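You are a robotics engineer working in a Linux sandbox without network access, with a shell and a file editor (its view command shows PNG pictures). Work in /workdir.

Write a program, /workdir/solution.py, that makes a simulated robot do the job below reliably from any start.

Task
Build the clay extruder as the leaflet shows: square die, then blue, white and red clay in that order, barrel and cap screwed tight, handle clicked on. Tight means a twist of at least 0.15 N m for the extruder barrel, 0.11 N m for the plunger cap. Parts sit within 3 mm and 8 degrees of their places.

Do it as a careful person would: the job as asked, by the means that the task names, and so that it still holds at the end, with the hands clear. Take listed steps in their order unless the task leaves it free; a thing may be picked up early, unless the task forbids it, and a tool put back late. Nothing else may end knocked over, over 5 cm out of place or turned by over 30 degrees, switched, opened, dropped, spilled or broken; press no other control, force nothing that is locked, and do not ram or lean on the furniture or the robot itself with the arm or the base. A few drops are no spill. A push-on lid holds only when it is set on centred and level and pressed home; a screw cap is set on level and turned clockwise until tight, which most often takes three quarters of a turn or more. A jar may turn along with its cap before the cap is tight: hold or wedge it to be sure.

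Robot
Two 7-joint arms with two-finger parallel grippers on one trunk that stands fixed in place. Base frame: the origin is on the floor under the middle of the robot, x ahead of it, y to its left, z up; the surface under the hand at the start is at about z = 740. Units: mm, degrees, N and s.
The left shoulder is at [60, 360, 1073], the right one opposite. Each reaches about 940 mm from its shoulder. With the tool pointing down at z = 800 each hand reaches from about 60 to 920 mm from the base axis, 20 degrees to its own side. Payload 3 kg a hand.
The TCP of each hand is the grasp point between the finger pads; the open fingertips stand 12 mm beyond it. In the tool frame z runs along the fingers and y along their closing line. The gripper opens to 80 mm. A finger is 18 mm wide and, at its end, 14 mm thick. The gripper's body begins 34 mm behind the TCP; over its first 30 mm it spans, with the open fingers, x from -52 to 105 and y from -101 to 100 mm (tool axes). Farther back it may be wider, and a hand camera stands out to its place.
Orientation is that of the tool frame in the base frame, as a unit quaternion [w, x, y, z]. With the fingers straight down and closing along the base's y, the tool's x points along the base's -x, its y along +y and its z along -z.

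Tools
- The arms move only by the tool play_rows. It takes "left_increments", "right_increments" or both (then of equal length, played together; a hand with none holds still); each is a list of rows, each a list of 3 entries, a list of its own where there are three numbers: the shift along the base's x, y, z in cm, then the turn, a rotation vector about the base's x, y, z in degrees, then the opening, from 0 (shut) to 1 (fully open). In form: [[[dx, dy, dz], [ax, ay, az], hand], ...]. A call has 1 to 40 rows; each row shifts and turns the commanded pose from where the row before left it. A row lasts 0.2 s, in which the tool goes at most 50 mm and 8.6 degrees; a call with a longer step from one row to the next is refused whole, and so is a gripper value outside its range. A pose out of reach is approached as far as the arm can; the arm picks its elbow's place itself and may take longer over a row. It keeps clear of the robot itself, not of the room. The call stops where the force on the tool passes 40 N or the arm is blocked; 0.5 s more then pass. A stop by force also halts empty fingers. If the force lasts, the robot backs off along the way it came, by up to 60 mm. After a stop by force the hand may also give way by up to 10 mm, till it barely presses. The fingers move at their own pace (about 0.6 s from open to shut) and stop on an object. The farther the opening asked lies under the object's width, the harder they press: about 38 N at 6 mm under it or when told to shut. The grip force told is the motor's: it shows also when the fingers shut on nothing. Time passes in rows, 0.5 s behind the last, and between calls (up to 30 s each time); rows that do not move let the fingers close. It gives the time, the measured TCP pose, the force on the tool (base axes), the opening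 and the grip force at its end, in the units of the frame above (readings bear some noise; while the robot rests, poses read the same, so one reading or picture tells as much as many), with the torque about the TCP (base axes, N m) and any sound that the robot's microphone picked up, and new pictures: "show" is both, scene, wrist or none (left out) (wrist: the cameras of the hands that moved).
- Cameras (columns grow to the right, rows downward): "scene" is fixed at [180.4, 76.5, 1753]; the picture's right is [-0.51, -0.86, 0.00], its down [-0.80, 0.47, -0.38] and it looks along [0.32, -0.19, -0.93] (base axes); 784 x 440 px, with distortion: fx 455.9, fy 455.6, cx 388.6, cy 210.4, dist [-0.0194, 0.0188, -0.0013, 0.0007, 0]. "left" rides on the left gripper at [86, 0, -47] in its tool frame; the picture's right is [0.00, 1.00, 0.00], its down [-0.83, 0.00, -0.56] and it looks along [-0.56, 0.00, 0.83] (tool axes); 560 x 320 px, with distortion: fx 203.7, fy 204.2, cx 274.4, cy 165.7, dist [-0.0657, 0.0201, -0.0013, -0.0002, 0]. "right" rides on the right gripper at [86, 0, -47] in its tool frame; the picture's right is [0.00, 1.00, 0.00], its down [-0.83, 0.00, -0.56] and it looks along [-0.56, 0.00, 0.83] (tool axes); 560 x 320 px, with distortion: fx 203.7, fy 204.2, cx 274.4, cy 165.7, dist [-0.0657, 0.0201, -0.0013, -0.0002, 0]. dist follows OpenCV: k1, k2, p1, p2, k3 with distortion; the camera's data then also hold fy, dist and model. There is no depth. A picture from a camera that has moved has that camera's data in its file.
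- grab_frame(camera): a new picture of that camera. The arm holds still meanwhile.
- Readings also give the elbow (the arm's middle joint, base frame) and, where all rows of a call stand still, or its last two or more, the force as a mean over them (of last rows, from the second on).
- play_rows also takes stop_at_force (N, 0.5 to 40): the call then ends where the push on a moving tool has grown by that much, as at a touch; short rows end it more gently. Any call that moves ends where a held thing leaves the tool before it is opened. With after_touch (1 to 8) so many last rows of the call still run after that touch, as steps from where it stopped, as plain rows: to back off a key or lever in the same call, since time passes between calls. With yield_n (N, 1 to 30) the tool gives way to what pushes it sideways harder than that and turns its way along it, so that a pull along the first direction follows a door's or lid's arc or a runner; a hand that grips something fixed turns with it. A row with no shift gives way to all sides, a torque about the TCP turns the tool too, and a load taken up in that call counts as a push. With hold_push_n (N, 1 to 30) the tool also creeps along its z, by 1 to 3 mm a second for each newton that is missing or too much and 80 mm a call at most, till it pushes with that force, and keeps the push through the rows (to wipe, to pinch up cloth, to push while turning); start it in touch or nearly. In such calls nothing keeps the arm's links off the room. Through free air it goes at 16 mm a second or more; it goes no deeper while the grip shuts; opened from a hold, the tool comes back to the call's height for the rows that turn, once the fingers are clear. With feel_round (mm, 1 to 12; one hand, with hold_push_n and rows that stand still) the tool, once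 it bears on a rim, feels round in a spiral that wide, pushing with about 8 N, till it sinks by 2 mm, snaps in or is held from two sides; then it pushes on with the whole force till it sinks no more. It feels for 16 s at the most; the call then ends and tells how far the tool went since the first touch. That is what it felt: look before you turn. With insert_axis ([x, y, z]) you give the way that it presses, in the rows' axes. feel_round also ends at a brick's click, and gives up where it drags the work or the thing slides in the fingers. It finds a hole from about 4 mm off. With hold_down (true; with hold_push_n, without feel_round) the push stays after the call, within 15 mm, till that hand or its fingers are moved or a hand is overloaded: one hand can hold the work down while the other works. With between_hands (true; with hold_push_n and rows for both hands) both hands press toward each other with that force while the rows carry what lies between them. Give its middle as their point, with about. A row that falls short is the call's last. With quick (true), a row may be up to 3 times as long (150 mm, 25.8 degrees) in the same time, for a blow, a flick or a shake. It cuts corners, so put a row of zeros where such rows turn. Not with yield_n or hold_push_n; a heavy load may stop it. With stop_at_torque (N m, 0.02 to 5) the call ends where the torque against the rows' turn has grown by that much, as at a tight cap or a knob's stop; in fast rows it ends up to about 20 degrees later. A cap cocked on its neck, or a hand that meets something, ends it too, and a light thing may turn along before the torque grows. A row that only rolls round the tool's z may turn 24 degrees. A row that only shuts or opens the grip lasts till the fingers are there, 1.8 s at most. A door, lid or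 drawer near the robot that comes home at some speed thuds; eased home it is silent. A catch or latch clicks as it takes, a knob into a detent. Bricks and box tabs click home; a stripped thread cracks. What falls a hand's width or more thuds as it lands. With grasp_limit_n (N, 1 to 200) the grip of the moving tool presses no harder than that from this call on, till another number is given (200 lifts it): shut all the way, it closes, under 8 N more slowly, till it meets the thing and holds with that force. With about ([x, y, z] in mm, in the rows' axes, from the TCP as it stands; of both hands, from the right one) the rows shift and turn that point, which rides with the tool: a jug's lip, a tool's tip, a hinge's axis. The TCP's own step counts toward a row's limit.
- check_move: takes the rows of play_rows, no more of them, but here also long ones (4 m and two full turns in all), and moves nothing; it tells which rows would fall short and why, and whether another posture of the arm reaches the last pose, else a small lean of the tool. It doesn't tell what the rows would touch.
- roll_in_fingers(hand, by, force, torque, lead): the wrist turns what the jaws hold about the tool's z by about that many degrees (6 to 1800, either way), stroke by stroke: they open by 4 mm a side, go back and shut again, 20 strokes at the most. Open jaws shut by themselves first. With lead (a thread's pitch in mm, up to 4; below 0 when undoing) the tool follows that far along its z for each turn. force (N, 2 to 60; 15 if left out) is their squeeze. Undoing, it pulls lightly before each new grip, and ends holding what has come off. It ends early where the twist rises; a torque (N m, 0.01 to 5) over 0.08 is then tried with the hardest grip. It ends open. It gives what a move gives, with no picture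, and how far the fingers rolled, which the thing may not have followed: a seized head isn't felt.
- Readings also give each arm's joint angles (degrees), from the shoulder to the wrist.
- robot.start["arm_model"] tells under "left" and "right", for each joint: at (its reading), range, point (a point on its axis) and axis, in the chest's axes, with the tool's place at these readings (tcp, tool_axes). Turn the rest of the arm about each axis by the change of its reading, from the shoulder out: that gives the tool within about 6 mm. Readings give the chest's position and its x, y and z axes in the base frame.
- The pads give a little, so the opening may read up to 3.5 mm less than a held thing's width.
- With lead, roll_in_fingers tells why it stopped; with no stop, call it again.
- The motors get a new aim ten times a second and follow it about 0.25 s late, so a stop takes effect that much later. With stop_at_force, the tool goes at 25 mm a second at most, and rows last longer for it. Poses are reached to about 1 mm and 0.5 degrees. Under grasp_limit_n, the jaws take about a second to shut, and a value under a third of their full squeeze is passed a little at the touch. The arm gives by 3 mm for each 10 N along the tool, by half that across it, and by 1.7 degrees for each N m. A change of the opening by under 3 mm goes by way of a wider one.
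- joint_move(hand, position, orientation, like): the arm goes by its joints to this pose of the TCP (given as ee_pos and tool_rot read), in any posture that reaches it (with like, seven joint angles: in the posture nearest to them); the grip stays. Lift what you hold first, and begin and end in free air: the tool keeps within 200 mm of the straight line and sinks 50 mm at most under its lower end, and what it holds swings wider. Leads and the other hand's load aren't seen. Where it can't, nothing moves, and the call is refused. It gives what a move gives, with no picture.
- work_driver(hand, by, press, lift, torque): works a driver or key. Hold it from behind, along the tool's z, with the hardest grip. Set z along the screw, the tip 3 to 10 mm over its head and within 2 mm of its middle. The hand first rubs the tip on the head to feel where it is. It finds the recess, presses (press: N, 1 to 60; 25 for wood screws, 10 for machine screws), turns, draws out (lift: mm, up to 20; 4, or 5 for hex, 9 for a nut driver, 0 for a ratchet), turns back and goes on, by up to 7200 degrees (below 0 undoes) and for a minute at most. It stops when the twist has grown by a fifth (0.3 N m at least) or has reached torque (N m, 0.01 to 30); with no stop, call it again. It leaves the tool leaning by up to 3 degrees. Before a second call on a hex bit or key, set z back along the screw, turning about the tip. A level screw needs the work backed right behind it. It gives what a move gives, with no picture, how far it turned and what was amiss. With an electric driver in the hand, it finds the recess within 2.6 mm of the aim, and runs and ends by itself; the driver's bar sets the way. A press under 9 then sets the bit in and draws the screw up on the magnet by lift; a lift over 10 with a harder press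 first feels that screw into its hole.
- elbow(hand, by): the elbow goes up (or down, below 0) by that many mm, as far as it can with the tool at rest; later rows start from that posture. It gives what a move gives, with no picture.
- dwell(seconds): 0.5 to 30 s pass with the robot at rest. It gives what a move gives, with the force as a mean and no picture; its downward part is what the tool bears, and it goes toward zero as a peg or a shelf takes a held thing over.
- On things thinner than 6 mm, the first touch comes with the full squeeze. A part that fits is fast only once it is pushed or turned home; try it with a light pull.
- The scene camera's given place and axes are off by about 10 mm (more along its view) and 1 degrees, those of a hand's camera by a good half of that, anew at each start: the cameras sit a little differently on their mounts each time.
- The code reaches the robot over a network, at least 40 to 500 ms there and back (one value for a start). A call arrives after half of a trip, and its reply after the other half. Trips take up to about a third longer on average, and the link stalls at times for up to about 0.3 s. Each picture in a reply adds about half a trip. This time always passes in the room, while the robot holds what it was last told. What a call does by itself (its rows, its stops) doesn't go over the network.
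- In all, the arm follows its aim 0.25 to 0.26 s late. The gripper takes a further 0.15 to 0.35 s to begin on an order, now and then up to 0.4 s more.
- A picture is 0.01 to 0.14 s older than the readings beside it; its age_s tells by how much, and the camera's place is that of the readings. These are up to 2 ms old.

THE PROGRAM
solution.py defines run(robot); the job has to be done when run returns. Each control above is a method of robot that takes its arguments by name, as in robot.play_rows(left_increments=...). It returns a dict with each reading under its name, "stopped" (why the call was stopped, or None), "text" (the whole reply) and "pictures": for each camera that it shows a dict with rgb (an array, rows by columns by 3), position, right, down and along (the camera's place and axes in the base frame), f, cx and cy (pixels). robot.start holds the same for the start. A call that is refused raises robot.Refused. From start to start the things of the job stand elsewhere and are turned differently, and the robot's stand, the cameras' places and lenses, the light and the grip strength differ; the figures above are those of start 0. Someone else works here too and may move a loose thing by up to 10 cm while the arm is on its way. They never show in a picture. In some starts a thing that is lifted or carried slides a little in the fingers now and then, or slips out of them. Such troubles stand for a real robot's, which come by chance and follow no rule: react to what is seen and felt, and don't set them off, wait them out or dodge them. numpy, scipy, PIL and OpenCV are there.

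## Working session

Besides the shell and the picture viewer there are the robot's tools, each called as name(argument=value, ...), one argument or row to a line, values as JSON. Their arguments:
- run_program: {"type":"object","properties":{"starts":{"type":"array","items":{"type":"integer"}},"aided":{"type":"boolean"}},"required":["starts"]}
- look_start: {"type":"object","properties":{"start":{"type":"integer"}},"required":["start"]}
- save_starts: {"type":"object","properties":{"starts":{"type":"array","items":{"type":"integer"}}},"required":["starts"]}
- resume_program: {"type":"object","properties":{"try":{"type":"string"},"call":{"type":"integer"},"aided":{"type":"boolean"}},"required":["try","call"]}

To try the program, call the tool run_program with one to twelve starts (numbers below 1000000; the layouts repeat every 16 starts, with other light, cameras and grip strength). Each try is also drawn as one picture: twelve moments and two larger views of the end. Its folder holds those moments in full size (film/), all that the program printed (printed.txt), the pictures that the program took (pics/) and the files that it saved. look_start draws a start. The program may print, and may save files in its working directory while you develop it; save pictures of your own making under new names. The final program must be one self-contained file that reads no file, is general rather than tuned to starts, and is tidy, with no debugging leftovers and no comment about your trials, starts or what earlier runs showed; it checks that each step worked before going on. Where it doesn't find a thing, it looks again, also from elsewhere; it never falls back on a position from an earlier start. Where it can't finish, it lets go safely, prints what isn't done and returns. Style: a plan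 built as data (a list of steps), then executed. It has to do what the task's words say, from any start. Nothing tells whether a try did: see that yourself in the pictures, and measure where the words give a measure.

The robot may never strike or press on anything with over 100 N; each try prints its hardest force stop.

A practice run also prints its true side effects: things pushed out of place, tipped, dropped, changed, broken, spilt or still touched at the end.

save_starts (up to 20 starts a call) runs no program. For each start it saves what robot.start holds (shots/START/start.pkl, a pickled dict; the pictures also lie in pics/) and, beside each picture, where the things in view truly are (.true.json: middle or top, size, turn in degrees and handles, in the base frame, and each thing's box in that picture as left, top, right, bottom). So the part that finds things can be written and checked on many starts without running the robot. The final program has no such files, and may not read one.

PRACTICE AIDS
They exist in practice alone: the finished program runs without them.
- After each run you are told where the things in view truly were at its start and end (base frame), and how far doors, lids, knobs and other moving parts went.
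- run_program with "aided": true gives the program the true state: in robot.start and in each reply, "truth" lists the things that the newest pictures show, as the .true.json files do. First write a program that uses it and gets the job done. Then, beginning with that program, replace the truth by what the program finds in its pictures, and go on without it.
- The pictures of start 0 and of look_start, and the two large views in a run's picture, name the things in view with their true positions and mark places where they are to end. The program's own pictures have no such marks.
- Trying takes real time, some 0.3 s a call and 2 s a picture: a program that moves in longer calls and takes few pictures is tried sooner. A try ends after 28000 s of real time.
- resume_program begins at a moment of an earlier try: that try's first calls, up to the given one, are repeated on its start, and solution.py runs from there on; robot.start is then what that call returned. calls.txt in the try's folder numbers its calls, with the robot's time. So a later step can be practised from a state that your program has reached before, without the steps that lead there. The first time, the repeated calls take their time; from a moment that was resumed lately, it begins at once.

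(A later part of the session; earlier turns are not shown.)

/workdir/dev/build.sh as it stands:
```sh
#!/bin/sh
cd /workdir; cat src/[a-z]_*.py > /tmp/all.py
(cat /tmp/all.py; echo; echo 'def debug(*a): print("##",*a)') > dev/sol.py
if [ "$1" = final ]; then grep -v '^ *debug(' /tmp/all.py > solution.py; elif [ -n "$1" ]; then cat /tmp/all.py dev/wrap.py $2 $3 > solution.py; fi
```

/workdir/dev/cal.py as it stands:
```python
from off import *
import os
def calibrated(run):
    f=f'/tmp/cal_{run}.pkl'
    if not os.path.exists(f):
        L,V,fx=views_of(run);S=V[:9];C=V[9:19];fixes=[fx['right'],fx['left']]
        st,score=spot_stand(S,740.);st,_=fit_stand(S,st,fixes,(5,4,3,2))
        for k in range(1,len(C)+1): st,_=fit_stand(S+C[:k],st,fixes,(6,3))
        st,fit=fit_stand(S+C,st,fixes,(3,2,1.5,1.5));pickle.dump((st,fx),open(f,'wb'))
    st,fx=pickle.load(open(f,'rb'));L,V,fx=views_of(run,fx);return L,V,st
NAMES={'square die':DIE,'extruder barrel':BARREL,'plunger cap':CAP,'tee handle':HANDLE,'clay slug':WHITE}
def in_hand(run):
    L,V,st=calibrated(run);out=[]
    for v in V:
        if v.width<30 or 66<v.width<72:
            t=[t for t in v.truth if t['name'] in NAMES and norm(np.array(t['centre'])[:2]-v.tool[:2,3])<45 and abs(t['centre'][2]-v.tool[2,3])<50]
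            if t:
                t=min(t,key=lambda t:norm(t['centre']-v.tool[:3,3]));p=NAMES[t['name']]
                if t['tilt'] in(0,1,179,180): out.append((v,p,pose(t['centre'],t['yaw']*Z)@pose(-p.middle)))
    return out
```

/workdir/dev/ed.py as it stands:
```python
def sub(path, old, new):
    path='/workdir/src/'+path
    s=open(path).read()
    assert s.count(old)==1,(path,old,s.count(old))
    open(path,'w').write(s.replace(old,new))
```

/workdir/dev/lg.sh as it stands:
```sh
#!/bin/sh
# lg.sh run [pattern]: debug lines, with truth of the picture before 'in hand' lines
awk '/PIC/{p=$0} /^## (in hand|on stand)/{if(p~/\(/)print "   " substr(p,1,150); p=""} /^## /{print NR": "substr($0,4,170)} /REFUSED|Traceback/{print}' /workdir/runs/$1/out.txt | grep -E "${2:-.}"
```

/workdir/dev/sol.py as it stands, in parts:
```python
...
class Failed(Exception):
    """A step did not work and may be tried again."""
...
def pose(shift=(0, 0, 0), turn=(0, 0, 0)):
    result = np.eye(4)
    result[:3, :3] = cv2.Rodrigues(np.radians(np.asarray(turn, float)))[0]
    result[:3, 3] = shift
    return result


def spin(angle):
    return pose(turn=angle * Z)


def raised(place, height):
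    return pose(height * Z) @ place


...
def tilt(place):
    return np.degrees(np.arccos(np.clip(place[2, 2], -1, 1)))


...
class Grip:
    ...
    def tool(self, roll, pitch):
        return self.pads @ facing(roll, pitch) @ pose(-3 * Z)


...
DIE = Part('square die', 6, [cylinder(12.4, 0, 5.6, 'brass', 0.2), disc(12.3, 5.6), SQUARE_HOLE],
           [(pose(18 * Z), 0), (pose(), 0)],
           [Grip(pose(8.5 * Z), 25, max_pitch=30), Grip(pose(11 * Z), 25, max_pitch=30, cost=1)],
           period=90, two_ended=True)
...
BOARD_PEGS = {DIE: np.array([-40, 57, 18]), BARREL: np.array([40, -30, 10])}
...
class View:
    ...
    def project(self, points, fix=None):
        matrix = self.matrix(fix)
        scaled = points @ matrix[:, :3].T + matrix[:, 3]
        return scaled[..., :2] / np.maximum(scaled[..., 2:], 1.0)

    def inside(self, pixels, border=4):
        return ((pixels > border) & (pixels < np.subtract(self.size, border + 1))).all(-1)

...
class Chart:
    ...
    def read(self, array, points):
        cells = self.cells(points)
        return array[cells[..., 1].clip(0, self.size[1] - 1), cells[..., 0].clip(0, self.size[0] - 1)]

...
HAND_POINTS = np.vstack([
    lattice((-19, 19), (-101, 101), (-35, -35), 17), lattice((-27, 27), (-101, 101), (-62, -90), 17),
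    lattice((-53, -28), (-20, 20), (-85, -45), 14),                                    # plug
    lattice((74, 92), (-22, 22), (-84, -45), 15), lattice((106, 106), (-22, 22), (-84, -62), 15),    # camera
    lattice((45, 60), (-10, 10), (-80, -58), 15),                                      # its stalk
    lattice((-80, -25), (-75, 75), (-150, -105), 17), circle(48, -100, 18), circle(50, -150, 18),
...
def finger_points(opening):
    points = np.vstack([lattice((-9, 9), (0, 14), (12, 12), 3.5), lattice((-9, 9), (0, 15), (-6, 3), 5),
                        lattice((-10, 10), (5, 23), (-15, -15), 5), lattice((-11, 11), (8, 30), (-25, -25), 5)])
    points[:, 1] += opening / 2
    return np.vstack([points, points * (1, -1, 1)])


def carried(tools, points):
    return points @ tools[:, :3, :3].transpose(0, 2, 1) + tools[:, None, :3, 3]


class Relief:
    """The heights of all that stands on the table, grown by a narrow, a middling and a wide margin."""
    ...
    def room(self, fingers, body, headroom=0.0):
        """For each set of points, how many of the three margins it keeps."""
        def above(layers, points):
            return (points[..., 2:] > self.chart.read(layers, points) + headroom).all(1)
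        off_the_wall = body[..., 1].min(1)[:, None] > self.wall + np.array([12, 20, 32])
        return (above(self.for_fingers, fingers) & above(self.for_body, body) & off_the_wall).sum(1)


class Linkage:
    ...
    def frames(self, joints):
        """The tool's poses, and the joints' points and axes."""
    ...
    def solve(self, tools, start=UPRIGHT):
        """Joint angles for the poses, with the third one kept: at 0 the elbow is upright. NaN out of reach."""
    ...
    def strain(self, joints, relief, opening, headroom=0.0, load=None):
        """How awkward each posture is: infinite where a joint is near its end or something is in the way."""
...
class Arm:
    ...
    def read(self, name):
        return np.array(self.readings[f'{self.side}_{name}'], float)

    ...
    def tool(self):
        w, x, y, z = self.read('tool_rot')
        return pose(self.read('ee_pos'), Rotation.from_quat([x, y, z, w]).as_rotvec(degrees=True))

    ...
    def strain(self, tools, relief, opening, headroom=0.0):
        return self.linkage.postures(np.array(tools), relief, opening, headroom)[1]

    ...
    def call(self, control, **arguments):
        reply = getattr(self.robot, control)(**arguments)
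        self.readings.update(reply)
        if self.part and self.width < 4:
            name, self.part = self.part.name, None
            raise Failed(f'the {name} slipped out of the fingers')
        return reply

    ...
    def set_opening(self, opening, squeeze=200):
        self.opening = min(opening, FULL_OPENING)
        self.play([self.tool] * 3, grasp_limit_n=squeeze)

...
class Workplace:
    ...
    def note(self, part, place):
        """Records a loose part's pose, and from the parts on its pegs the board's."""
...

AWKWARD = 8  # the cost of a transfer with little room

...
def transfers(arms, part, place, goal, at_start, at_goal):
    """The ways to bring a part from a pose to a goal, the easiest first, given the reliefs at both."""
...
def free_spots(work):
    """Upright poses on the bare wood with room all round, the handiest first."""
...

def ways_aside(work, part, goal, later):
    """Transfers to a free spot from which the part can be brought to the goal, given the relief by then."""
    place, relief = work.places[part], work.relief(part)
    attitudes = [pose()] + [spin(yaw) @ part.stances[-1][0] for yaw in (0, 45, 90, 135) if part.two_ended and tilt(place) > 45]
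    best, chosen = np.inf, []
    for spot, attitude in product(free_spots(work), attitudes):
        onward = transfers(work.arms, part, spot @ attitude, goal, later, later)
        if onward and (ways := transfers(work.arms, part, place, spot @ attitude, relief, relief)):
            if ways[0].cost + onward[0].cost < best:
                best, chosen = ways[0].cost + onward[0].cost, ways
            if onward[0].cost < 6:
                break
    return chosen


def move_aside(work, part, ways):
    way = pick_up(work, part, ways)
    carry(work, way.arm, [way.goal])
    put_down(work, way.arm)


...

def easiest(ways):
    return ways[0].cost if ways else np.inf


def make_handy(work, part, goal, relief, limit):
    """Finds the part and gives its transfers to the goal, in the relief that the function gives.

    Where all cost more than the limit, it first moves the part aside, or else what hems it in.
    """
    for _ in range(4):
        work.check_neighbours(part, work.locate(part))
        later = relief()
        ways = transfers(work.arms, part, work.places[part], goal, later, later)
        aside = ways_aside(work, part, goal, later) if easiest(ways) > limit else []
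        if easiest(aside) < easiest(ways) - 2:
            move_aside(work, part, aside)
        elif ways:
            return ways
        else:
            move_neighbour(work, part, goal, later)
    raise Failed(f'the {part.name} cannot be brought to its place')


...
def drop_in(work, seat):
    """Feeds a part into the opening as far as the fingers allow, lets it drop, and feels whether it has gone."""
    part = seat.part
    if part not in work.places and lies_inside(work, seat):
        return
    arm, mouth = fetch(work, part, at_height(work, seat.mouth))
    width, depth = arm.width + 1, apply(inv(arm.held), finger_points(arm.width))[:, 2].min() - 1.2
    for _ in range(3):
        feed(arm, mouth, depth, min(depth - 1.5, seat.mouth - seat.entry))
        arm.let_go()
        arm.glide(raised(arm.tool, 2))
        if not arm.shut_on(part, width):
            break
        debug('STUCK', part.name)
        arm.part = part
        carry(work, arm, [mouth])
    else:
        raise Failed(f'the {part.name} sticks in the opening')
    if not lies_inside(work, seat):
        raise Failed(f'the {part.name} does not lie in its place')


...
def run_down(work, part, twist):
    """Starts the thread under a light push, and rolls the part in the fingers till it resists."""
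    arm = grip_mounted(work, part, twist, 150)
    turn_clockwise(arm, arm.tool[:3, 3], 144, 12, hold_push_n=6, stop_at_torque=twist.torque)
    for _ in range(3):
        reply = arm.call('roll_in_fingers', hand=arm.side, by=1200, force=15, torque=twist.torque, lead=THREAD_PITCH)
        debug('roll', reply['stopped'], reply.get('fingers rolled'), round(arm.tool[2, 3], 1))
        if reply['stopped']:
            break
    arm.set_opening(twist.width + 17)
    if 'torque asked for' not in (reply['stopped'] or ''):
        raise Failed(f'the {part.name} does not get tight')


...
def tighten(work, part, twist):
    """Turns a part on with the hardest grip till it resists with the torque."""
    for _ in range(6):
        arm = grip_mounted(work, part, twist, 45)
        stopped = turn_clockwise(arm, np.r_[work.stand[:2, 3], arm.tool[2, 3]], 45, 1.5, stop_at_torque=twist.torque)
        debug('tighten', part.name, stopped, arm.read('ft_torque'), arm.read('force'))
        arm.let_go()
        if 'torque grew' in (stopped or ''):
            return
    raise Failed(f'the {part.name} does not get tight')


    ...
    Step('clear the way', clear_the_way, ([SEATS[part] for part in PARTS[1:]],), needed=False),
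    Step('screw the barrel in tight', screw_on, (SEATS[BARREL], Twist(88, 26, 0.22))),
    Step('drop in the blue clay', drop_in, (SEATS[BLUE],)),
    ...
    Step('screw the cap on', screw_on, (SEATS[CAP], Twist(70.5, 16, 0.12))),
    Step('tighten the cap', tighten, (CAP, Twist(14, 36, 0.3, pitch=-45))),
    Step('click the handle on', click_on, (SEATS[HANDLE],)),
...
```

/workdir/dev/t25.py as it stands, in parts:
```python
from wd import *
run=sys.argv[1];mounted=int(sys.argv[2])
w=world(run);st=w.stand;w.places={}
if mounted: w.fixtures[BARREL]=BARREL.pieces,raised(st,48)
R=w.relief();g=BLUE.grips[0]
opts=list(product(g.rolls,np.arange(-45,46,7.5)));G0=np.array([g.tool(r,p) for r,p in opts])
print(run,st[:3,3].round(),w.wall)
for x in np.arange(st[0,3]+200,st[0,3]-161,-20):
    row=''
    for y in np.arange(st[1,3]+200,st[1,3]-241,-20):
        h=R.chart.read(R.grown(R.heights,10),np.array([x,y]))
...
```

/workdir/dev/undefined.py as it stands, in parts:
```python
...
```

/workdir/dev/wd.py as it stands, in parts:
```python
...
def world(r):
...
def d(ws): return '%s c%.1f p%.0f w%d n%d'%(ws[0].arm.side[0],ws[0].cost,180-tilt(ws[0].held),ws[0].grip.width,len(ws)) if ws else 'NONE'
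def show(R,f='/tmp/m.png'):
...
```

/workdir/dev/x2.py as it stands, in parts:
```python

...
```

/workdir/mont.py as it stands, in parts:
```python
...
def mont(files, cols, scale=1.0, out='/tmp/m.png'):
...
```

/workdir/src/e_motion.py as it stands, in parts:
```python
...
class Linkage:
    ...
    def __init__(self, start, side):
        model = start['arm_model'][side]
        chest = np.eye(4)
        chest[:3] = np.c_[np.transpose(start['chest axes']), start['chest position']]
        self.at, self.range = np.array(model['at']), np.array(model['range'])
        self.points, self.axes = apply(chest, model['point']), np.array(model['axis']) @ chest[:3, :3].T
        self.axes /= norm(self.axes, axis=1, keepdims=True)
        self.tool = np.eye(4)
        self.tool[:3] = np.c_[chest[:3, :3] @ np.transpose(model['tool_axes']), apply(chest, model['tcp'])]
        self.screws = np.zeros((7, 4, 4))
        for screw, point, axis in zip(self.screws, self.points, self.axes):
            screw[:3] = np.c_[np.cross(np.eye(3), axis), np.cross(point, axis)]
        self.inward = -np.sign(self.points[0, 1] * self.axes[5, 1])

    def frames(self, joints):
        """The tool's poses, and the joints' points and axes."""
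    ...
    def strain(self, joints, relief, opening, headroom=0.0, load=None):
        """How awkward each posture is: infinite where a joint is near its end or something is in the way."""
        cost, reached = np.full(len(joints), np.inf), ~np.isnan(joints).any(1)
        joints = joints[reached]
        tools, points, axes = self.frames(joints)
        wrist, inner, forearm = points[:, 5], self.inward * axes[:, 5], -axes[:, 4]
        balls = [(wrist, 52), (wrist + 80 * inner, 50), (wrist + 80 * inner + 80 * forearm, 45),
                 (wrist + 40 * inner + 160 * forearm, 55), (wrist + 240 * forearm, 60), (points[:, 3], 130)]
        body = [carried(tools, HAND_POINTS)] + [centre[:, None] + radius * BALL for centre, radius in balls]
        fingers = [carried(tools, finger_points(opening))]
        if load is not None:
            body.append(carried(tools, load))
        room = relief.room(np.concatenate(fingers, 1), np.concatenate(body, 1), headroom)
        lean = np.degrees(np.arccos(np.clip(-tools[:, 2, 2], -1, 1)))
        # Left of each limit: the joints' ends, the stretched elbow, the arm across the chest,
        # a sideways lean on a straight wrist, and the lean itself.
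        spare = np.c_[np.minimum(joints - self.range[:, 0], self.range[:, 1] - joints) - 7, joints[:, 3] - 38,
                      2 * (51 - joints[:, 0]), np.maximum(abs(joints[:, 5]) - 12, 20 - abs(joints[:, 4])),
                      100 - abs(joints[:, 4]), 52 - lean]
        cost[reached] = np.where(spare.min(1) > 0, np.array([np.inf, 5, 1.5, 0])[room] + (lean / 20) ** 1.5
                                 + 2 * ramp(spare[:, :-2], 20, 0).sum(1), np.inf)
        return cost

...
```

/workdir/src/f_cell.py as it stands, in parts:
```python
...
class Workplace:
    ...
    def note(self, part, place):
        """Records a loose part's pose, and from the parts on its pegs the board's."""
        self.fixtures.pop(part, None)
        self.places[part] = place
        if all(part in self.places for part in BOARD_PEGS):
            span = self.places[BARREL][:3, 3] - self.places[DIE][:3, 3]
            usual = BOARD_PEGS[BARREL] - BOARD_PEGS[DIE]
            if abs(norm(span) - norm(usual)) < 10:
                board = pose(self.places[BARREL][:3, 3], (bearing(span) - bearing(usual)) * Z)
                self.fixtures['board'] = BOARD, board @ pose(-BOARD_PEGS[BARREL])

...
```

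```bash
cd /workdir; python dev/res.py 023_start46 023_start43 023_start44 023_start62; dev/lg.sh 023_start62 | sed -n '/screw the cap/,$p' | head -40; grep -n "roll r\|roll l\|hold_push_n': 6, 'stop" runs/023_start62/out.txt | cut -c1-330;  dev/lg.sh 023_start46 'examine (blue|handle)|hover (blue|handle)|way (blue|handle)'; dev/lg.sh 023_start44 'examine blue|way blue'
```

```text
023_start46 refused 4 
   square:R c3.2 p7 hole0.97 barrel:R c0.0 p0 z3.9/0.91 r940.0 r82.0 z-0.6/0.94 blue:R c10.6 p7 
  !the blue clay is no longer where it was
   blue:R c10.8 p15 [-1.17 -0.33 0.72] white:R c0.0 p0 felt [-0.38 -0.15 0.28] red:R c0.0 p0 [-0.7  0.42 0.33] cap:R c0.1 p0 z3.8/0.86 r930.0 r23.0 z-0.6/0.88 T13 handle:R c2.5 p0 
  !the handle slipped out of the fingers
   handle:R c3.0 p8 (slid -0.0 -2.0 0.52) pull0.1 z-0.7/0.98
023_start43 refused 0 
   square:R c0.0 p0 hole0.97 barrel:L c0.0 p0 z2.8/0.93 r903.0 z-1.4/0.98 blue:R c1.5 p0 [-1.27 -0.36 0.75] white:R c0.0 p0 [-0.43 -0.16 0.29] red:R c0.0 p0 [-0.74 0.41 0.33] cap:R c0.0 p0 z2.8/0.87 r902.0 z-1.6/0.9 T13 handle:R c0.0 p0 pull-0.1 z-2.6/0.99
023_start44 refused 3 
   square:R c2.5 p8 (slid 4.0 -1.0 0.86) hole0.97 barrel:L c0.1 p0 felt z3.1/0.88 r911.0 z-1.6/0.9 blue:R c0.0 p0 
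  !the blue clay is no longer where it was
   blue:R c1.5 p0 [-1.19 -0.33 0.71] white:R c0.5 p7 (slid 0.0 3.6 0.62) [-0.39 -0.15 0.28] red:R c2.8 p15 (slid -0.0 6.7 0.68) [-0.69 0.4  0.32] cap:L c2.8 p0 z3.2/0.82 r920.0 r211.0 z-1.3/0.8 T10 handle:R c7.6 p0 pull0.1 z-2.2/0.95
023_start62 refused 4 
   square:R c2.9 p7 hole0.96 blue:R c7.8 p7 (slid 1.0 7.8 0.74) barrel:L c0.0 p0 z3.6/0.9 r940.0 r185.0 z-0.7/0.9 blue:R c0.0 p0 [-1.24 -0.37 0.71] white:R c0.0 p0 [-0.45 -0.15 0.27] red:R c0.6 p0 (slid 0.6 7.4 0.79) [-0.75 0.41 0.31] cap:R c0.0 p0 z3.3/0.89 r930.0 r654.0 r672.0 
  !the cap does not get tight
   z-0.9/0.88 r43.0 z-0.9/0.89 T11 handle:R c2.5 p0 pull-0.1 z-1.8/0.98
309: STEP screw the cap on
314: examine cap [ 808.  -144.5  781.5] 0 -18 0.93
317: way cap right 0.0 pitch 0 open 34.5 to [710. -30. 893.]
319: hover cap [ 0.   0.1 -0. ] 0.88
   [269] PIC right [('plunger ', [710.0, -30.0, 960.0], 154.0, 0)]
328: in hand cap [ 0.3 -0.2 -0.6] 0.88 1
329: held cap [710.  -29.4 959.6] -151
341: feed cap True 6.2 of 9.5 [ 0.1 -0.1]
349: on stand cap [0.3 0.1 3.3] tilt 0.2 yaw 2.3 0.89
362: roll None 930.0 953.6
364: roll None 654.0 953.4
366: roll None 672.0 952.4
368: TROUBLE the cap does not get tight
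369: STEP screw the cap on
375: on stand cap [ 0.2 -0.2 -0.9] tilt 0.2 yaw 0.6 0.88
387: roll the twist at the wrist rose to the torque asked for 43.0 953.4
394: on stand cap [ 0.1 -0.1 -0.9] tilt 0.3 yaw 5.8 0.89
395: STEP tighten the cap
403: tighten cap stopped in row 11 (right hand): the torque grew by the amount asked; the commanded pose is now the measured one [ 0.01  0.03 -0.02] [-0.2 -0.2  0.5]
405: STEP click the handle on
413: examine handle [ 813.6 -244.6  749.6] 0 72 0.92
415: way handle right 2.5 pitch 0 open 80.0 to [710. -30. 967.]
417: hover handle [-0.8  0.4 -0. ] 0.74
   [349] PIC right [('tee hand', [710.0, -29.0, 1003.0], 90.0, 1)]
426: in hand handle [ 1. -0. -1.] 0.89 1
427: held handle [ 710.1  -29.6 1002.1] 89
439: feed handle False 10.2 of 10.5 [-0.1 -0.6]
447: pull -0.1 [ 0.  -0.4 -5.9]
453: on stand handle [ 0.2 -0.  -1.8] tilt 0.2 yaw 1.2 0.98
179:[153] 291s play r 12 {'hold_push_n': 6, 'stop_at_torque': 0.22} [710.3, -30.0, 879.6] F [-3.3, -1.2, 7.8] Tz 0.0 w 25.4 E -188 
180:[154] 353s roll r 0 {'by': 1200, 'force': 15, 'torque': 0.22, 'lead': 1.5} [710.2, -29.6, 875.5] F [-0.4, -0.8, 0.1] Tz 0.01 w 40.7 E -195 {'fingers rolled': 940.0, 'strokes': 6}
182:[155] 390s roll r 0 {'by': 1200, 'force': 15, 'torque': 0.22, 'lead': 1.5} [709.6, -31.3, 874.6] F [-0.4, -0.2, -0.5] Tz -0.01 w 40.1 E -259 {'stopped': 'the twist at the wrist rose to the torque asked for', 'fingers rolled': 185.0, 'strokes': 4}
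360:[298] 621s play r 12 {'hold_push_n': 6, 'stop_at_torque': 0.12} [710.3, -30.7, 957.1] F [0.6, -0.8, 5.2] Tz 0.02 w 14.6 E -204 
361:[299] 681s roll r 0 {'by': 1200, 'force': 15, 'torque': 0.12, 'lead': 1.5} [710.2, -31.3, 953.6] F [-0.1, -0.1, 0.6] Tz -0.02 w 25.4 E -218 {'fingers rolled': 930.0, 'strokes': 6}
363:[300] 750s roll r 0 {'by': 1200, 'force': 15, 'torque': 0.12, 'lead': 1.5} [710.7, -29.2, 953.4] F [0.5, -0.4, -0.1] Tz 0.02 w 25.2 E -254 {'fingers rolled': 654.0, 'strokes': 7}
365:[301] 822s roll r 0 {'by': 1200, 'force': 15, 'torque': 0.12, 'lead': 1.5} [709.4, -29.5, 952.4] F [0.0, 0.4, -0.3] Tz 0.02 w 25.2 E -236 {'fingers rolled': 672.0, 'strokes': 9}
385:[317] 852s play r 12 {'hold_push_n': 6, 'stop_at_torque': 0.12} [710.1, -29.7, 953.4] F [-1.4, 0.0, -0.1] Tz -0.07 w 14.8 E -241 {'stopped': 'stopped in row 2 (right hand): the torque grew by the amount asked; the commanded pose is now the measured one', 'stopped in row 2 (right hand)': 'the torque grew by the amount asked; 
386:[318] 866s roll r 0 {'by': 1200, 'force': 15, 'torque': 0.12, 'lead': 1.5} [710.2, -29.8, 953.4] F [-0.3, 0.4, -0.6] Tz -0.03 w 25.3 E -229 {'stopped': 'the twist at the wrist rose to the torque asked for', 'fingers rolled': 43.0, 'strokes': 2}
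165: examine blue clay [812.9 -38.8 750.1] 0 21 0.99
171: way blue clay right 10.6 pitch 7 open 43.0 to [710. -29. 893.]
173: hover blue clay [-0.4  0.1 -0. ] 0.04
185: examine blue clay [849.3 -84.1 750. ] 0 7 0.92
191: way blue clay right 10.8 pitch 15 open 43.0 to [710. -29. 893.]
193: hover blue clay [-0.5 -1.2  0. ] 0.87
379: examine handle [ 814.1 -244.2  749.6] 0 73 0.94
381: way handle right 2.5 pitch 0 open 80.0 to [710. -29. 967.]
383: hover handle [-1.1 -0.  -0. ] 0.88
407: examine handle [ 815.2 -244.1  749.5] 0 73 0.92
409: way handle right 3.0 pitch 8 open 80.0 to [710. -29. 967.]
411: hover handle [ 0.8  0.3 -0. ] 0.91
162: examine blue clay [472.9 -10.7 749.7] 0 11 0.93
167: way blue clay right 0.0 pitch 0 open 43.0 to [559. -80. 893.]
179: examine blue clay [475.9  -9.5 750. ] 0 12 0.0
194: examine blue clay [546.4  21.2 749.7] 0 -9 0.93
199: way blue clay right 1.5 pitch 0 open 43.0 to [559. -80. 893.]
```

```bash
cd /workdir/dev && sed -i 's/^R=w.relief();g=BLUE.grips\[0\]/R=w.relief()/; s/^opts=.*/G0=np.array([g.tool(r,p) for g in BLUE.grips[:2] for r in g.rolls for p in np.arange(-g.max_pitch,g.max_pitch+1,7.5)])/' t25.py && sed -i 's/st\[0,3\]-161/st[0,3]-81/; s/st\[1,3\]+200,st\[1,3\]-241/st[1,3]+160,st[1,3]-161/' t25.py && (python t25.py 021_start46 1 > /tmp/a.txt &  python t25.py 022_start42 1 > /tmp/b.txt; wait); paste /tmp/a.txt /tmp/b.txt
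```

```text
021_start46 [711. -29. 740.] -542.0	022_start42 [560. -79. 740.] -590.0
 910  . # # # # # # # # # # # # . . . .	 760  + + + + 7 5 2 3 1 4 8 9 7 7 6 4 4
 890  . # # . . . . . . . . . 6 7 + + +	 740  + + + + + + + + + + + + + + + + +
 870  . . . . . . . . . . . 6 + + + + +	 720  + + + + + + + + + + + + + + + + +
 850  5 1 . . . . . . . . 9 + + + + + +	 700  + + + + + + + + + + + + + + + + +
 830  + 1 . . . . . . 2 4 6 + + + + + +	 680  + + + + + + + + + + + + + + + + +
 810  + 2 . 3 . . . . . 1 3 8 + + + + +	 660  + + + + + + + + + + + + + + + + +
 790  + + 9 4 2 . . . . 4 + + + + + + +	 640  # # # + + + + + + + + + + + + + +
 770  + + 7 . 1 . . . . 3 + + + + + + +	 620  # # # # + + + + 6 + + + + + + + +
 750  + + + 2 5 1 . # # # + + + + + + +	 600  # # # + + + 6 # # # + + + + + + +
 730  + + + + + 4 . # # # 1 + + + + + +	 580  # # # + + + . # # # 1 + + + + + +
 710  + + + + + 9 . # # # . + + + + + +	 560  # # # + + + . # # # . + + + + + +
 690  + + + + + + . # # # . + + + + + +	 540  # # + + + + . # # # . + + + + + +
 670  # # # # + + 9 1 2 2 + + + + + + +	 520  # # + + + + 3 . . . + + + + + + +
 650  # # # # + + + + + + + + + + + + +	 500  # + + + + + + 3 4 + + + + + + + +
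 630  # # # # + + + + + + + + + + + + +	 480  # + + + + + + + + + + + + + + + +
```

```bash
cd /workdir/dev && python - <<'E'
from ed import *
s=open('../src/g_handle.py').read()
a,b=s.index('def ways_aside'),s.index('def move_aside')
s=s[:a]+'''def easiest(ways):
    return ways[0].cost if ways else np.inf


def ways_aside(work, part, goal, later, direct=np.inf):
    """Transfers to a free spot from which the part is brought to the goal, in the relief by then, more easily."""
    place, relief, options = work.places[part], work.relief(part), []
    lying = [spin(yaw) @ part.stances[-1][0] for yaw in (0, 45, 90, 135) if part.two_ended and tilt(place) > 45]
    for spot, attitude in product(free_spots(work), [pose()] + lying):
        if (onward := easiest(transfers(work.arms, part, spot @ attitude, goal, later, later))) < direct - 2:
            ways = transfers(work.arms, part, place, spot @ attitude, relief, relief)
            if easiest(ways) < direct + 1:
                options.append((easiest(ways) + onward, ways))
                if onward < AWKWARD:
                    break
    return min(options, key=lambda option: option[0])[1] if options else []


'''+s[b:]
s=s.replace('''def easiest(ways):
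    return ways[0].cost if ways else np.inf


def make_handy''','def make_handy')
s=s.replace('''        aside = ways_aside(work, part, goal, later) if easiest(ways) > limit else []
        if easiest(aside) < easiest(ways) - 2:
''','''        if easiest(ways) > limit and (aside := ways_aside(work, part, goal, later, easiest(ways))):
''')
s=s.replace("AWKWARD = 8 ","AWKWARD = 6 ")
open('../src/g_handle.py','w').write(s)
sub('h_steps.py','''    for _ in range(3):
        reply = arm.call('roll''','''    for _ in range(2):
        reply = arm.call('roll''')
sub('h_steps.py','''    arm.set_opening(twist.width + 17)
    if 'torque asked for' not in (reply['stopped'] or ''):
        raise Failed(f'the {part.name} does not get tight')
''','''    arm.set_opening(twist.width + 17)
''')
sub('h_steps.py','''"""Turns a part on with the hardest grip till it resists with the torque."""''','''"""Turns a part on with the hardest grip till it resists with the torque, and with it all threads under it."""''')
sub('z_run.py',"'screw the barrel in tight'","'screw the barrel in'")
sub('z_run.py',"'tighten the cap'","'tighten the cap and the barrel'")
E
./build.sh dev dev/x2.py; python undefined.py sol.py | grep -v 'unused local'
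```

```text
unused {'run'}
unused methods []
long [225, 1189, 1193, 1295, 1329, 1409, 1449]
```

run_program(
  starts=[48,53],
  aided=true,
)

```text
start 48: the program ran to its end; ended at 1033 s after 458 calls; force stops 0; side effects: none; picture: runs/024_start48/film.png
truly, at the start (base frame, mm): square die middle [506.0, 205.0, 761.0], turned -90.0 degrees; clay slug middle [552.0, 22.0, 750.0], turned -46.0 degrees; clay slug middle [671.0, -256.0, 750.0], turned -151.0 degrees; clay slug middle [395.0, -43.0, 750.0], turned -132.0 degrees; extruder barrel middle [586.0, 119.0, 802.0], turned -90.0 degrees; plunger cap middle [612.0, -238.0, 781.0], turned -78.0 degrees; tee handle middle [416.0, -228.0, 750.0], turned -84.0 degrees; triangle die middle [506.0, 148.0, 761.0], turned -90.0 degrees; die board middle [546.0, 149.0, 755.0], turned -90.0 degrees; round die middle [507.0, 91.0, 761.0], turned -90.0 degrees; leaf rod middle [525.0, 288.0, 763.0], turned -103.0 degrees; leaf rod middle [600.0, 347.0, 763.0], turned -91.0 degrees; leaf rod middle [525.0, 347.0, 763.0], turned -80.0 degrees; small tile middle [525.0, -300.0, 743.0], turned -90.0 degrees; filler rod middle [605.0, 406.0, 763.0], turned -90.0 degrees; filler rod middle [525.0, 406.0, 763.0], turned -97.0 degrees
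truly, at the end (base frame, mm): clay slug middle [560.0, -80.0, 798.0], turned -52.0 degrees; clay slug middle [560.0, -80.0, 838.0], turned -125.0 degrees; extruder barrel middle [560.0, -80.0, 840.0], turned -110.0 degrees; plunger cap middle [560.0, -80.0, 925.0], turned -77.0 degrees; tee handle middle [560.0, -80.0, 967.0], turned 90.0 degrees; leaf rod middle [525.0, 347.0, 763.0], turned -80.0 degrees; leaf rod middle [525.0, 288.0, 763.0], turned -103.0 degrees; small tile middle [525.0, -300.0, 743.0], turned -90.0 degrees; leaf rod middle [600.0, 347.0, 763.0], turned -91.0 degrees; filler rod middle [605.0, 406.0, 763.0], turned -90.0 degrees; clay work tile middle [565.0, 405.0, 743.0], turned -90.0 degrees; filler rod middle [605.0, 463.0, 763.0], turned -91.0 degrees; triangle die middle [506.0, 148.0, 761.0], turned -90.0 degrees; die board middle [546.0, 148.0, 755.0], turned -90.0 degrees; round die middle [506.0, 91.0, 761.0], turned -90.0 degrees
lay the square die in the cup: the square die slipped out of the fingers
screw the barrel in: the barrel slipped out of the fingers
drop in the blue clay: the blue clay slipped out of the fingers
screw the cap on: the cap slipped out of the fingers
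click the handle on: the handle slipped out of the fingers
calls 458 real 590 cpu 63

start 53: the program ran to its end; ended at 247 s after 113 calls; force stops 0; side effects: none; picture: runs/024_start53/film.png
truly, at the start (base frame, mm): square die middle [574.0, 220.0, 761.0], turned -96.0 degrees; clay slug middle [754.0, -46.0, 750.0], turned -73.0 degrees; clay slug middle [728.0, -156.0, 750.0], turned -28.0 degrees; clay slug middle [488.0, -331.0, 750.0], turned -32.0 degrees; extruder barrel middle [644.0, 124.0, 802.0], turned -96.0 degrees; plunger cap middle [481.0, -55.0, 781.0], turned 35.0 degrees; tee handle middle [457.0, -263.0, 750.0], turned 137.0 degrees; triangle die middle [568.0, 163.0, 761.0], turned -96.0 degrees; leaf rod middle [575.0, 338.0, 763.0], turned -103.0 degrees; round die middle [562.0, 106.0, 761.0], turned -96.0 degrees; leaf rod middle [575.0, 397.0, 763.0], turned -80.0 degrees; die board middle [608.0, 158.0, 755.0], turned -96.0 degrees; leaf rod middle [650.0, 397.0, 763.0], turned -91.0 degrees; small tile middle [575.0, -250.0, 743.0], turned -90.0 degrees; filler rod middle [575.0, 456.0, 763.0], turned -97.0 degrees; filler rod middle [655.0, 456.0, 763.0], turned -90.0 degrees
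truly, at the end (base frame, mm): square die middle [594.0, 236.0, 753.0], turned -96.0 degrees; clay slug middle [754.0, -46.0, 750.0], turned -73.0 degrees; clay slug middle [728.0, -156.0, 750.0], turned -28.0 degrees; clay slug middle [488.0, -331.0, 750.0], turned -32.0 degrees; extruder barrel middle [658.0, 95.0, 802.0], turned -96.0 degrees; plunger cap middle [481.0, -55.0, 781.0], turned 35.0 degrees; tee handle middle [457.0, -263.0, 750.0], turned 137.0 degrees; leaf rod middle [575.0, 338.0, 763.0], turned -103.0 degrees; leaf rod middle [575.0, 397.0, 763.0], turned -80.0 degrees; filler rod middle [575.0, 456.0, 763.0], turned -97.0 degrees; small tile middle [575.0, -250.0, 743.0], turned -90.0 degrees; leaf rod middle [650.0, 397.0, 763.0], turned -91.0 degrees; triangle die middle [568.0, 163.0, 761.0], turned -96.0 degrees; clay work tile middle [615.0, 455.0, 743.0], turned -90.0 degrees; filler rod middle [655.0, 456.0, 763.0], turned -90.0 degrees; filler rod middle [655.0, 513.0, 763.0], turned -91.0 degrees
lay the square die in the cup: the square die slipped out of the fingers
lay the square die in the cup: the barrel slipped out of the fingers
lay the square die in the cup: the square die lies where it cannot be gripped
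lay the square die in the cup: the square die lies where it cannot be gripped
lay the square die in the cup: the square die lies where it cannot be gripped
lay the square die in the cup: the square die lies where it cannot be gripped
Not done: lay the square die in the cup; screw the barrel in; drop in the blue clay; drop in the white clay; drop in the red clay; screw the cap on; tighten the cap and the barrel; click the handle on
calls 113 real 160 cpu 51
```

```bash
cd /workdir; dev/lg.sh 024_start48 'DROP|examine|way|TROUBLE|on stand' | cut -c1-110; dev/lg.sh 024_start53 | cut -c1-120 | head -30
```

```text
51: examine square die [505.5 204.9 761. ] 0 0 0.88
57: way square die right 1.8 pitch 0 open 49.0 to [559. -80. 796.]
67: DROP square die
70: TROUBLE the square die slipped out of the fingers
90: examine square die [480.7 199.1 753. ] 0 79 0.87
96: way square die right 4.4 pitch 0 open 49.0 to [559. -80. 796.]
124: STEP clear the way
131: examine barrel [585.9 118.5 802.5] 0 -1 0.98
135: way barrel left 0.1 pitch 0 open 50.0 to [559. -80. 796.]
145: DROP barrel
148: TROUBLE the barrel slipped out of the fingers
156: on stand barrel [-3.6  1.5 10.2] tilt 2.1 yaw -1.5 0.07
169: examine barrel [615.7 130.9 802.4] 0 0 0.94
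174: way barrel left 0.1 pitch 0 open 50.0 to [559. -80. 796.]
203: on stand barrel [-0.  -0.2  3.6] tilt 0.1 yaw -2.6 0.93
223: on stand barrel [-0.3 -0.  -0.7] tilt 0.3 yaw -2.7 0.93
232: examine blue clay [551.7  21.2 749.8] 0 -4 0.9
237: way blue clay right 1.5 pitch 0 open 43.0 to [559. -80. 893.]
247: DROP blue clay
250: TROUBLE the blue clay slipped out of the fingers
270: examine blue clay [423.9  56.2 750.1] 0 -1 0.94
275: way blue clay right 1.6 pitch 0 open 43.0 to [559. -80. 893.]
311: examine white clay [ 669.8 -256.2  750. ] 0 -19 0.81
316: way white clay right 2.0 pitch 8 open 43.0 to [559. -80. 893.]
350: examine red clay [394.  -43.5 749.8] 0 0 0.91
353: way red clay right 0.5 pitch 0 open 43.0 to [559. -80. 893.]
386: examine cap [ 610.8 -238.3  781.4] 0 12 0.91
389: way cap right 0.0 pitch 0 open 34.5 to [559. -80. 893.]
399: DROP cap
402: TROUBLE the cap slipped out of the fingers
410: on stand cap [ 2.2  3.  10.6] tilt 5.0 yaw 0.2 0.12
422: examine cap [ 616.4 -226.8  781.3] 0 -8 0.92
425: way cap right 0.0 pitch 0 open 34.5 to [559. -80. 893.]
452: on stand cap [ 0.  -0.1  3.5] tilt 0.3 yaw 9.2 0.88
471: on stand cap [-0.  0. -1.] tilt 0.2 yaw -6.9 0.89
491: examine handle [ 414.8 -228.6  749.7] 0 96 0.8
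494: way handle right 1.0 pitch 0 open 44.0 to [559. -80. 967.]
504: DROP handle
507: TROUBLE the handle slipped out of the fingers
522: examine handle [ 354.9 -307.8  749.9] 0 71 0.93
525: way handle right 4.3 pitch 15 open 44.0 to [559. -80. 967.]
562: on stand handle [-0.5 -0.2 -1.9] tilt 1.0 yaw 0.3 0.91
1: STEP find the stand and the parts
43: STEP lay the square die in the cup
49: examine square die [574.5 219.5 761.1] 0 -6 0.88
50: neighbour barrel 2 0.99
55: way square die right 1.5 pitch 0 open 49.0 to [610. -30. 796.]
57: hover square die [ 0.8 -1.4 -0. ] 0.87
65: DROP square die
68: TROUBLE the square die slipped out of the fingers
70: STEP lay the square die in the cup
76: hole 0.07 [array([-0.1, -0. ,  2. ]), array([-0.6, -0.2, 21. ]), array([-0.2, -0. , 72.6])]
88: examine square die [593.7 235.8 753. ] 0 -14 0.81
89: neighbour barrel 2 0.98
94: examine barrel [644.2 124.  802.4] 0 2 0.97
98: way barrel right 0.0 pitch 0 open 50.0 to [ 470. -170.  740.]
100: hover barrel [ 0.9 -1.7 -0. ] 0.83
108: DROP barrel
111: TROUBLE the barrel slipped out of the fingers
113: STEP lay the square die in the cup
119: examine square die [593.7 236.  753. ] 0 -7 0.88
120: TROUBLE the square die lies where it cannot be gripped
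121: STEP lay the square die in the cup
126: examine square die [593.6 236.  753. ] 0 -8 0.89
127: TROUBLE the square die lies where it cannot be gripped
128: STEP lay the square die in the cup
133: examine square die [593.5 236.  753.1] 0 -6 0.86
134: TROUBLE the square die lies where it cannot be gripped
135: STEP lay the square die in the cup
140: examine square die [593.5 236.  752.9] 0 -6 0.88
141: TROUBLE the square die lies where it cannot be gripped
```

```bash
cd /workdir/dev && cat > t27.py <<'E'
from wd import *
w=world('024_start53');print(w.fixtures['board'][1][:3,3])
w.note(DIE,pose((593.7,235.8,750.0),-14*Z));print(w.fixtures['board'][1][:3,3])
R=w.relief(DIE);show(R);g=raised(w.stand,56)@spin(90)
print(d(transfers(w.arms,DIE,w.places[DIE],g,R,R)))
for gr in DIE.grips:
  G=np.array([w.places[DIE]@gr.tool(r,p) for r in gr.rolls for p in (-7.5,0,7.5)])
  print(R.room(carried(G,finger_points(39)),carried(G,HAND_POINTS)),[np.isfinite(a.strain(G,R,39)).sum() for a in w.arms])
E
python t27.py
```

```text
[607.47693397 157.13816545 739.87117839]
[615.65405681 164.19211888 739.87117839]
NONE
[0 0 0 0 0 0 0 0 0 0 0 0 0 0 0 0 0 0 0 0 0 0 0 0 0 0 0 0 0 0 0 0 0 0 0 0 0
 0 0 0 0 0 0 0 0 0 0 0 0 0 0 0 0 0 0 0 0 0 0 0 0 0 0 0 0 0 0 0 0 0 0 0] [np.int64(0), np.int64(0)]
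[0 2 0 0 0 0 0 0 0 0 0 0 0 0 0 0 2 0 0 2 0 0 1 0 0 0 0 0 0 0 0 0 0 0 2 0 0
 2 0 0 0 0 0 0 0 0 0 0 0 0 0 0 2 0 0 2 0 0 2 0 0 2 0 0 2 0 0 2 0 0 2 0] [np.int64(0), np.int64(0)]
```

```bash
cd /workdir/dev && cat >> t27.py <<'E'
a=w.arms[1];G=np.array([w.places[DIE]@gr.tool(r,0) for r in gr.rolls]);J=a.linkage.solve(G);print(J.round()[:8]);print(a.linkage.strain(J,R,39))
E0=Relief(740.,np.full_like(w.backdrop,740),w.wall,[]);print(a.linkage.strain(J,E0,39))
E
python t27.py | tail -16
```

```text
[0 0 0 0 0 0 0 0 0 0 0 0 0 0 0 0 0 0 0 0 0 0 0 0 0 0 0 0 0 0 0 0 0 0 0 0 0
 0 0 0 0 0 0 0 0 0 0 0 0 0 0 0 0 0 0 0 0 0 0 0 0 0 0 0 0 0 0 0 0 0 0 0] [np.int64(0), np.int64(0)]
[0 2 0 0 0 0 0 0 0 0 0 0 0 0 0 0 2 0 0 2 0 0 1 0 0 0 0 0 0 0 0 0 0 0 2 0 0
 2 0 0 0 0 0 0 0 0 0 0 0 0 0 0 2 0 0 2 0 0 2 0 0 2 0 0 2 0 0 2 0 0 2 0] [np.int64(0), np.int64(0)]
[[ 13.  32.   0. 126.   0.  22.  -1.]
 [ 13.  32.   0. 126.   0.  22.  14.]
 [ 13.  32.   0. 126.   0.  22.  29.]
 [ 13.  32.   0. 126.   0.  22.  44.]
 [ 13.  32.   0. 126.   0.  22.  59.]
 [ 13.  32.   0. 126.   0.  22.  74.]
 [ 13.  32.   0. 126.   0.  22.  89.]
 [ 13.  32.   0. 126.   0.  22. 104.]]
[inf inf inf inf inf inf inf inf inf inf inf inf inf inf inf inf inf inf
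 inf inf inf inf inf inf]
[inf inf inf inf inf inf inf inf inf inf inf inf inf inf inf inf inf inf
 inf inf inf inf inf inf]
```

View /tmp/m.png

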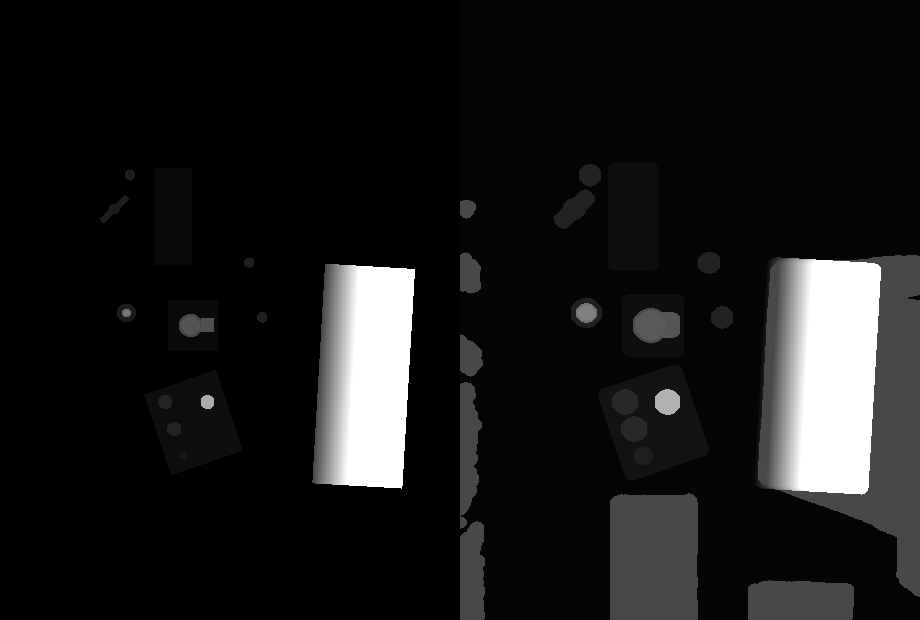

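```bash
cd /workdir/dev && cat >> t27.py <<'E'
print(a.linkage.range.round(), w.arms[0].linkage.range.round())
print(E0.room(carried(G,finger_points(39)),carried(G,HAND_POINTS)))
T,P,A=a.linkage.frames(J);print(P[0].round(),T[0].round(2))
E
python t27.py | tail -28
```

```text
[inf inf inf inf inf inf inf inf inf inf inf inf inf inf inf inf inf inf
 inf inf inf inf inf inf]
[inf inf inf inf inf inf inf inf inf inf inf inf inf inf inf inf inf inf
 inf inf inf inf inf inf]
[[-164.  164.]
 [ -99.   99.]
 [-164.  164.]
 [   6.  174.]
 [-164.  164.]
 [ -33.  179.]
 [-209.  119.]] [[-164.  164.]
 [ -99.   99.]
 [-164.  164.]
 [   6.  174.]
 [-164.  164.]
 [ -33.  179.]
 [-209.  119.]]
[3 3 3 3 3 3 3 3 3 3 3 3 3 3 3 3 3 3 3 3 3 3 3 3]
[[  60.  360. 1073.]
 [  60.  360. 1073.]
 [ 225.  322. 1340.]
 [ 293.  306. 1296.]
 [ 508.  256.  971.]
 [ 508.  256.  971.]
 [ 594.  236.  864.]] [[-9.700e-01  2.400e-01 -0.000e+00  5.937e+02]
 [ 2.400e-01  9.700e-01  0.000e+00  2.358e+02]
 [ 0.000e+00  0.000e+00 -1.000e+00  7.640e+02]
 [ 0.000e+00  0.000e+00  0.000e+00  1.000e+00]]
```

```bash
cd /workdir/dev && cat >> t27.py <<'E'
print('----')
L=a.linkage;wrist,inner,forearm=P[:,5],L.inward*A[:,5],-A[:,4];print(wrist[0],inner[0],forearm[0],w.wall,E0.wall)
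print(np.minimum(J-L.range[:,0],L.range[:,1]-J)[0], J[0])
E
python t27.py | sed -n '/----/,$p'; grep -n "spare" ../src/e_motion.py
```

```text
----
[507.99635558 255.6669407  971.1       ] [-2.26349381e-01 -9.74046178e-01 -2.34012146e-17] [ 0.36689057 -0.08531376 -0.92634382] -540.0 -540.0
[150.89824349  66.6416871  164.          48.48026051 163.98482226
  55.12831571 119.91108898] [ 1.31017565e+01  3.23583129e+01  0.00000000e+00  1.25519739e+02
  1.51777355e-02  2.21283157e+01 -9.11088980e-01]
117:        spare = np.c_[np.minimum(joints - self.range[:, 0], self.range[:, 1] - joints) - 7, joints[:, 3] - 38,
120:        cost[reached] = np.where(spare.min(1) > 0, np.array([np.inf, 5, 1.5, 0])[room] + (lean / 20) ** 1.5
121:                                 + 2 * ramp(spare[:, :-2], 20, 0).sum(1), np.inf)
```

```bash
cd /workdir/dev && cat >> t27.py <<'E'
print('====')
balls = [(wrist, 52), (wrist + 80 * inner, 50), (wrist + 80 * inner + 80 * forearm, 45),(wrist + 40 * inner + 160 * forearm, 55), (wrist + 240 * forearm, 60), (P[:, 3], 130)]
print([c[0].round() for c,r in balls]);print(A[0].round(2)); print(w.arms[0].linkage.frames(J)[2][0].round(2))
E
python t27.py | sed -n '/====/,$p'
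```

```text
====
[array([508., 256., 971.]), array([490., 178., 971.]), array([519., 171., 897.]), array([558., 203., 823.]), array([596., 235., 749.]), array([ 293.,  306., 1296.])]
[[ 0.    0.   -1.  ]
 [ 0.23  0.97  0.  ]
 [-0.52  0.12 -0.84]
 [ 0.23  0.97  0.  ]
 [-0.37  0.09  0.93]
 [ 0.23  0.97  0.  ]
 [ 0.   -0.    1.  ]]
[[ 0.    0.    1.  ]
 [-0.23  0.97  0.  ]
 [ 0.52  0.12  0.84]
 [-0.23  0.97 -0.  ]
 [ 0.37  0.09 -0.93]
 [-0.23  0.97  0.  ]
 [-0.    0.   -1.  ]]
```

```bash
cd /workdir/dev && python - <<'E'
from ed import *
sub('e_motion.py',"""        self.inward = -np.sign(self.points[0, 1] * self.axes[5, 1])
""","""        self.inward = -np.sign(self.points[0, 1] * self.axes[5, 1])
        self.to_elbow = np.sign((self.points[3] - self.points[5]) @ self.axes[4])
""")
sub('e_motion.py',"self.inward * axes[:, 5], -axes[:, 4]","self.inward * axes[:, 5], self.to_elbow * axes[:, 4]")
sub('f_cell.py',"""        if all(part in self.places for part in BOARD_PEGS):
""","""        if all(pegged in self.places and abs(self.places[pegged][2, 3] - self.table - peg[2]) < 3
               for pegged, peg in BOARD_PEGS.items()):
""")
sub('f_cell.py',"abs(norm(span) - norm(usual)) < 10","abs(norm(span) - norm(usual)) < 5")
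E
./build.sh; python t27.py | head -3;  (python t25.py 021_start46 1 > /tmp/a.txt &  python t25.py 020_start39 1 > /tmp/b.txt; wait); paste /tmp/a.txt /tmp/b.txt
```

```text
[607.47693397 157.13816545 739.87117839]
[607.47693397 157.13816545 739.87117839]
l c1.0 p0 w25 n4
021_start46 [711. -29. 740.] -542.0	020_start39 [ 760. -130.  740.] -642.0
 910  . # # # # # # # # # # # # . . . .	 960  # # # # # # # # # # # # # # # # #
 890  6 # # . . . . . . . . . 6 7 + + +	 940  # # # # # # # # # # . . . . . 1 3
 870  + + + + 6 . . . . . . 6 + + + + +	 920  # # # . . . . . . . . . 1 7 + + +
 850  + + + + + + 2 . . . 9 + + + + + +	 900  . . . . . . . . . . . 4 + + + + +
 830  + + + + + + 4 2 2 4 6 + + + + + +	 880  . . . . . . . . . 1 3 + + + + + +
 810  + + + + + 3 . . . 1 3 8 + + + + +	 860  # # 2 4 2 . . . . . . 5 + + + + +
 790  + + + + + 7 2 . . 4 + + + + + + +	 840  # # # 3 . . . . . . 4 + + + + + +
 770  + + + + + + + . . 3 + + + + + + +	 820  # # . 7 3 . . . . . + + + + + + +
 750  + + + + + + 8 # # # + + + + + + +	 800  # # 6 + + + . # # # 6 + + + + + +
 730  + + + + + + 2 # # # 1 + + + + + +	 780  # # + + + + . # # # 1 + + + + + +
 710  + + + + + + 1 # # # . + + + + + +	 760  # # + + + + . # # # . + + + + + +
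 690  + + + + + + . # # # . + + + + + +	 740  # + + + + + 1 # # # . + + + + + +
 670  # # # # + + + 2 4 4 + + + + + + +	 720  # + + + + + + 5 5 5 + + + + + + +
 650  # # # # + + + + + + + + + + + + +	 700  # + + + + + + + + + + + + + + + +
 630  # # # # + + + + + + + + + + + + +	 680  + + + + + + + + + + + + + + + + +
```

```bash
cd /workdir/dev
cat > t28.py <<'E'
from cal import *
ims=[]
for run in ('024_start48','023_start62','023_start44'):
    L,V,st=calibrated(run)
    for v in V:
        t=[t for t in v.truth if t['name']=='extruder barrel']
        if t and 'barrel' in v.tag and len(ims)<18:
            c=np.array(t[0]['centre']);p=v.project(c)
            if v.inside(p,40) and norm(v.eye-c)<230:
                ims.append(cv2.resize(cv2.getRectSubPix((v.rgb[...,::-1]*1.5).clip(0,255).astype('u1'),(130,130),tuple(p)),None,fx=2,fy=2,interpolation=cv2.INTER_CUBIC))
mont(ims,6,1)
E
python t28.py
```

```text
(no output)
```

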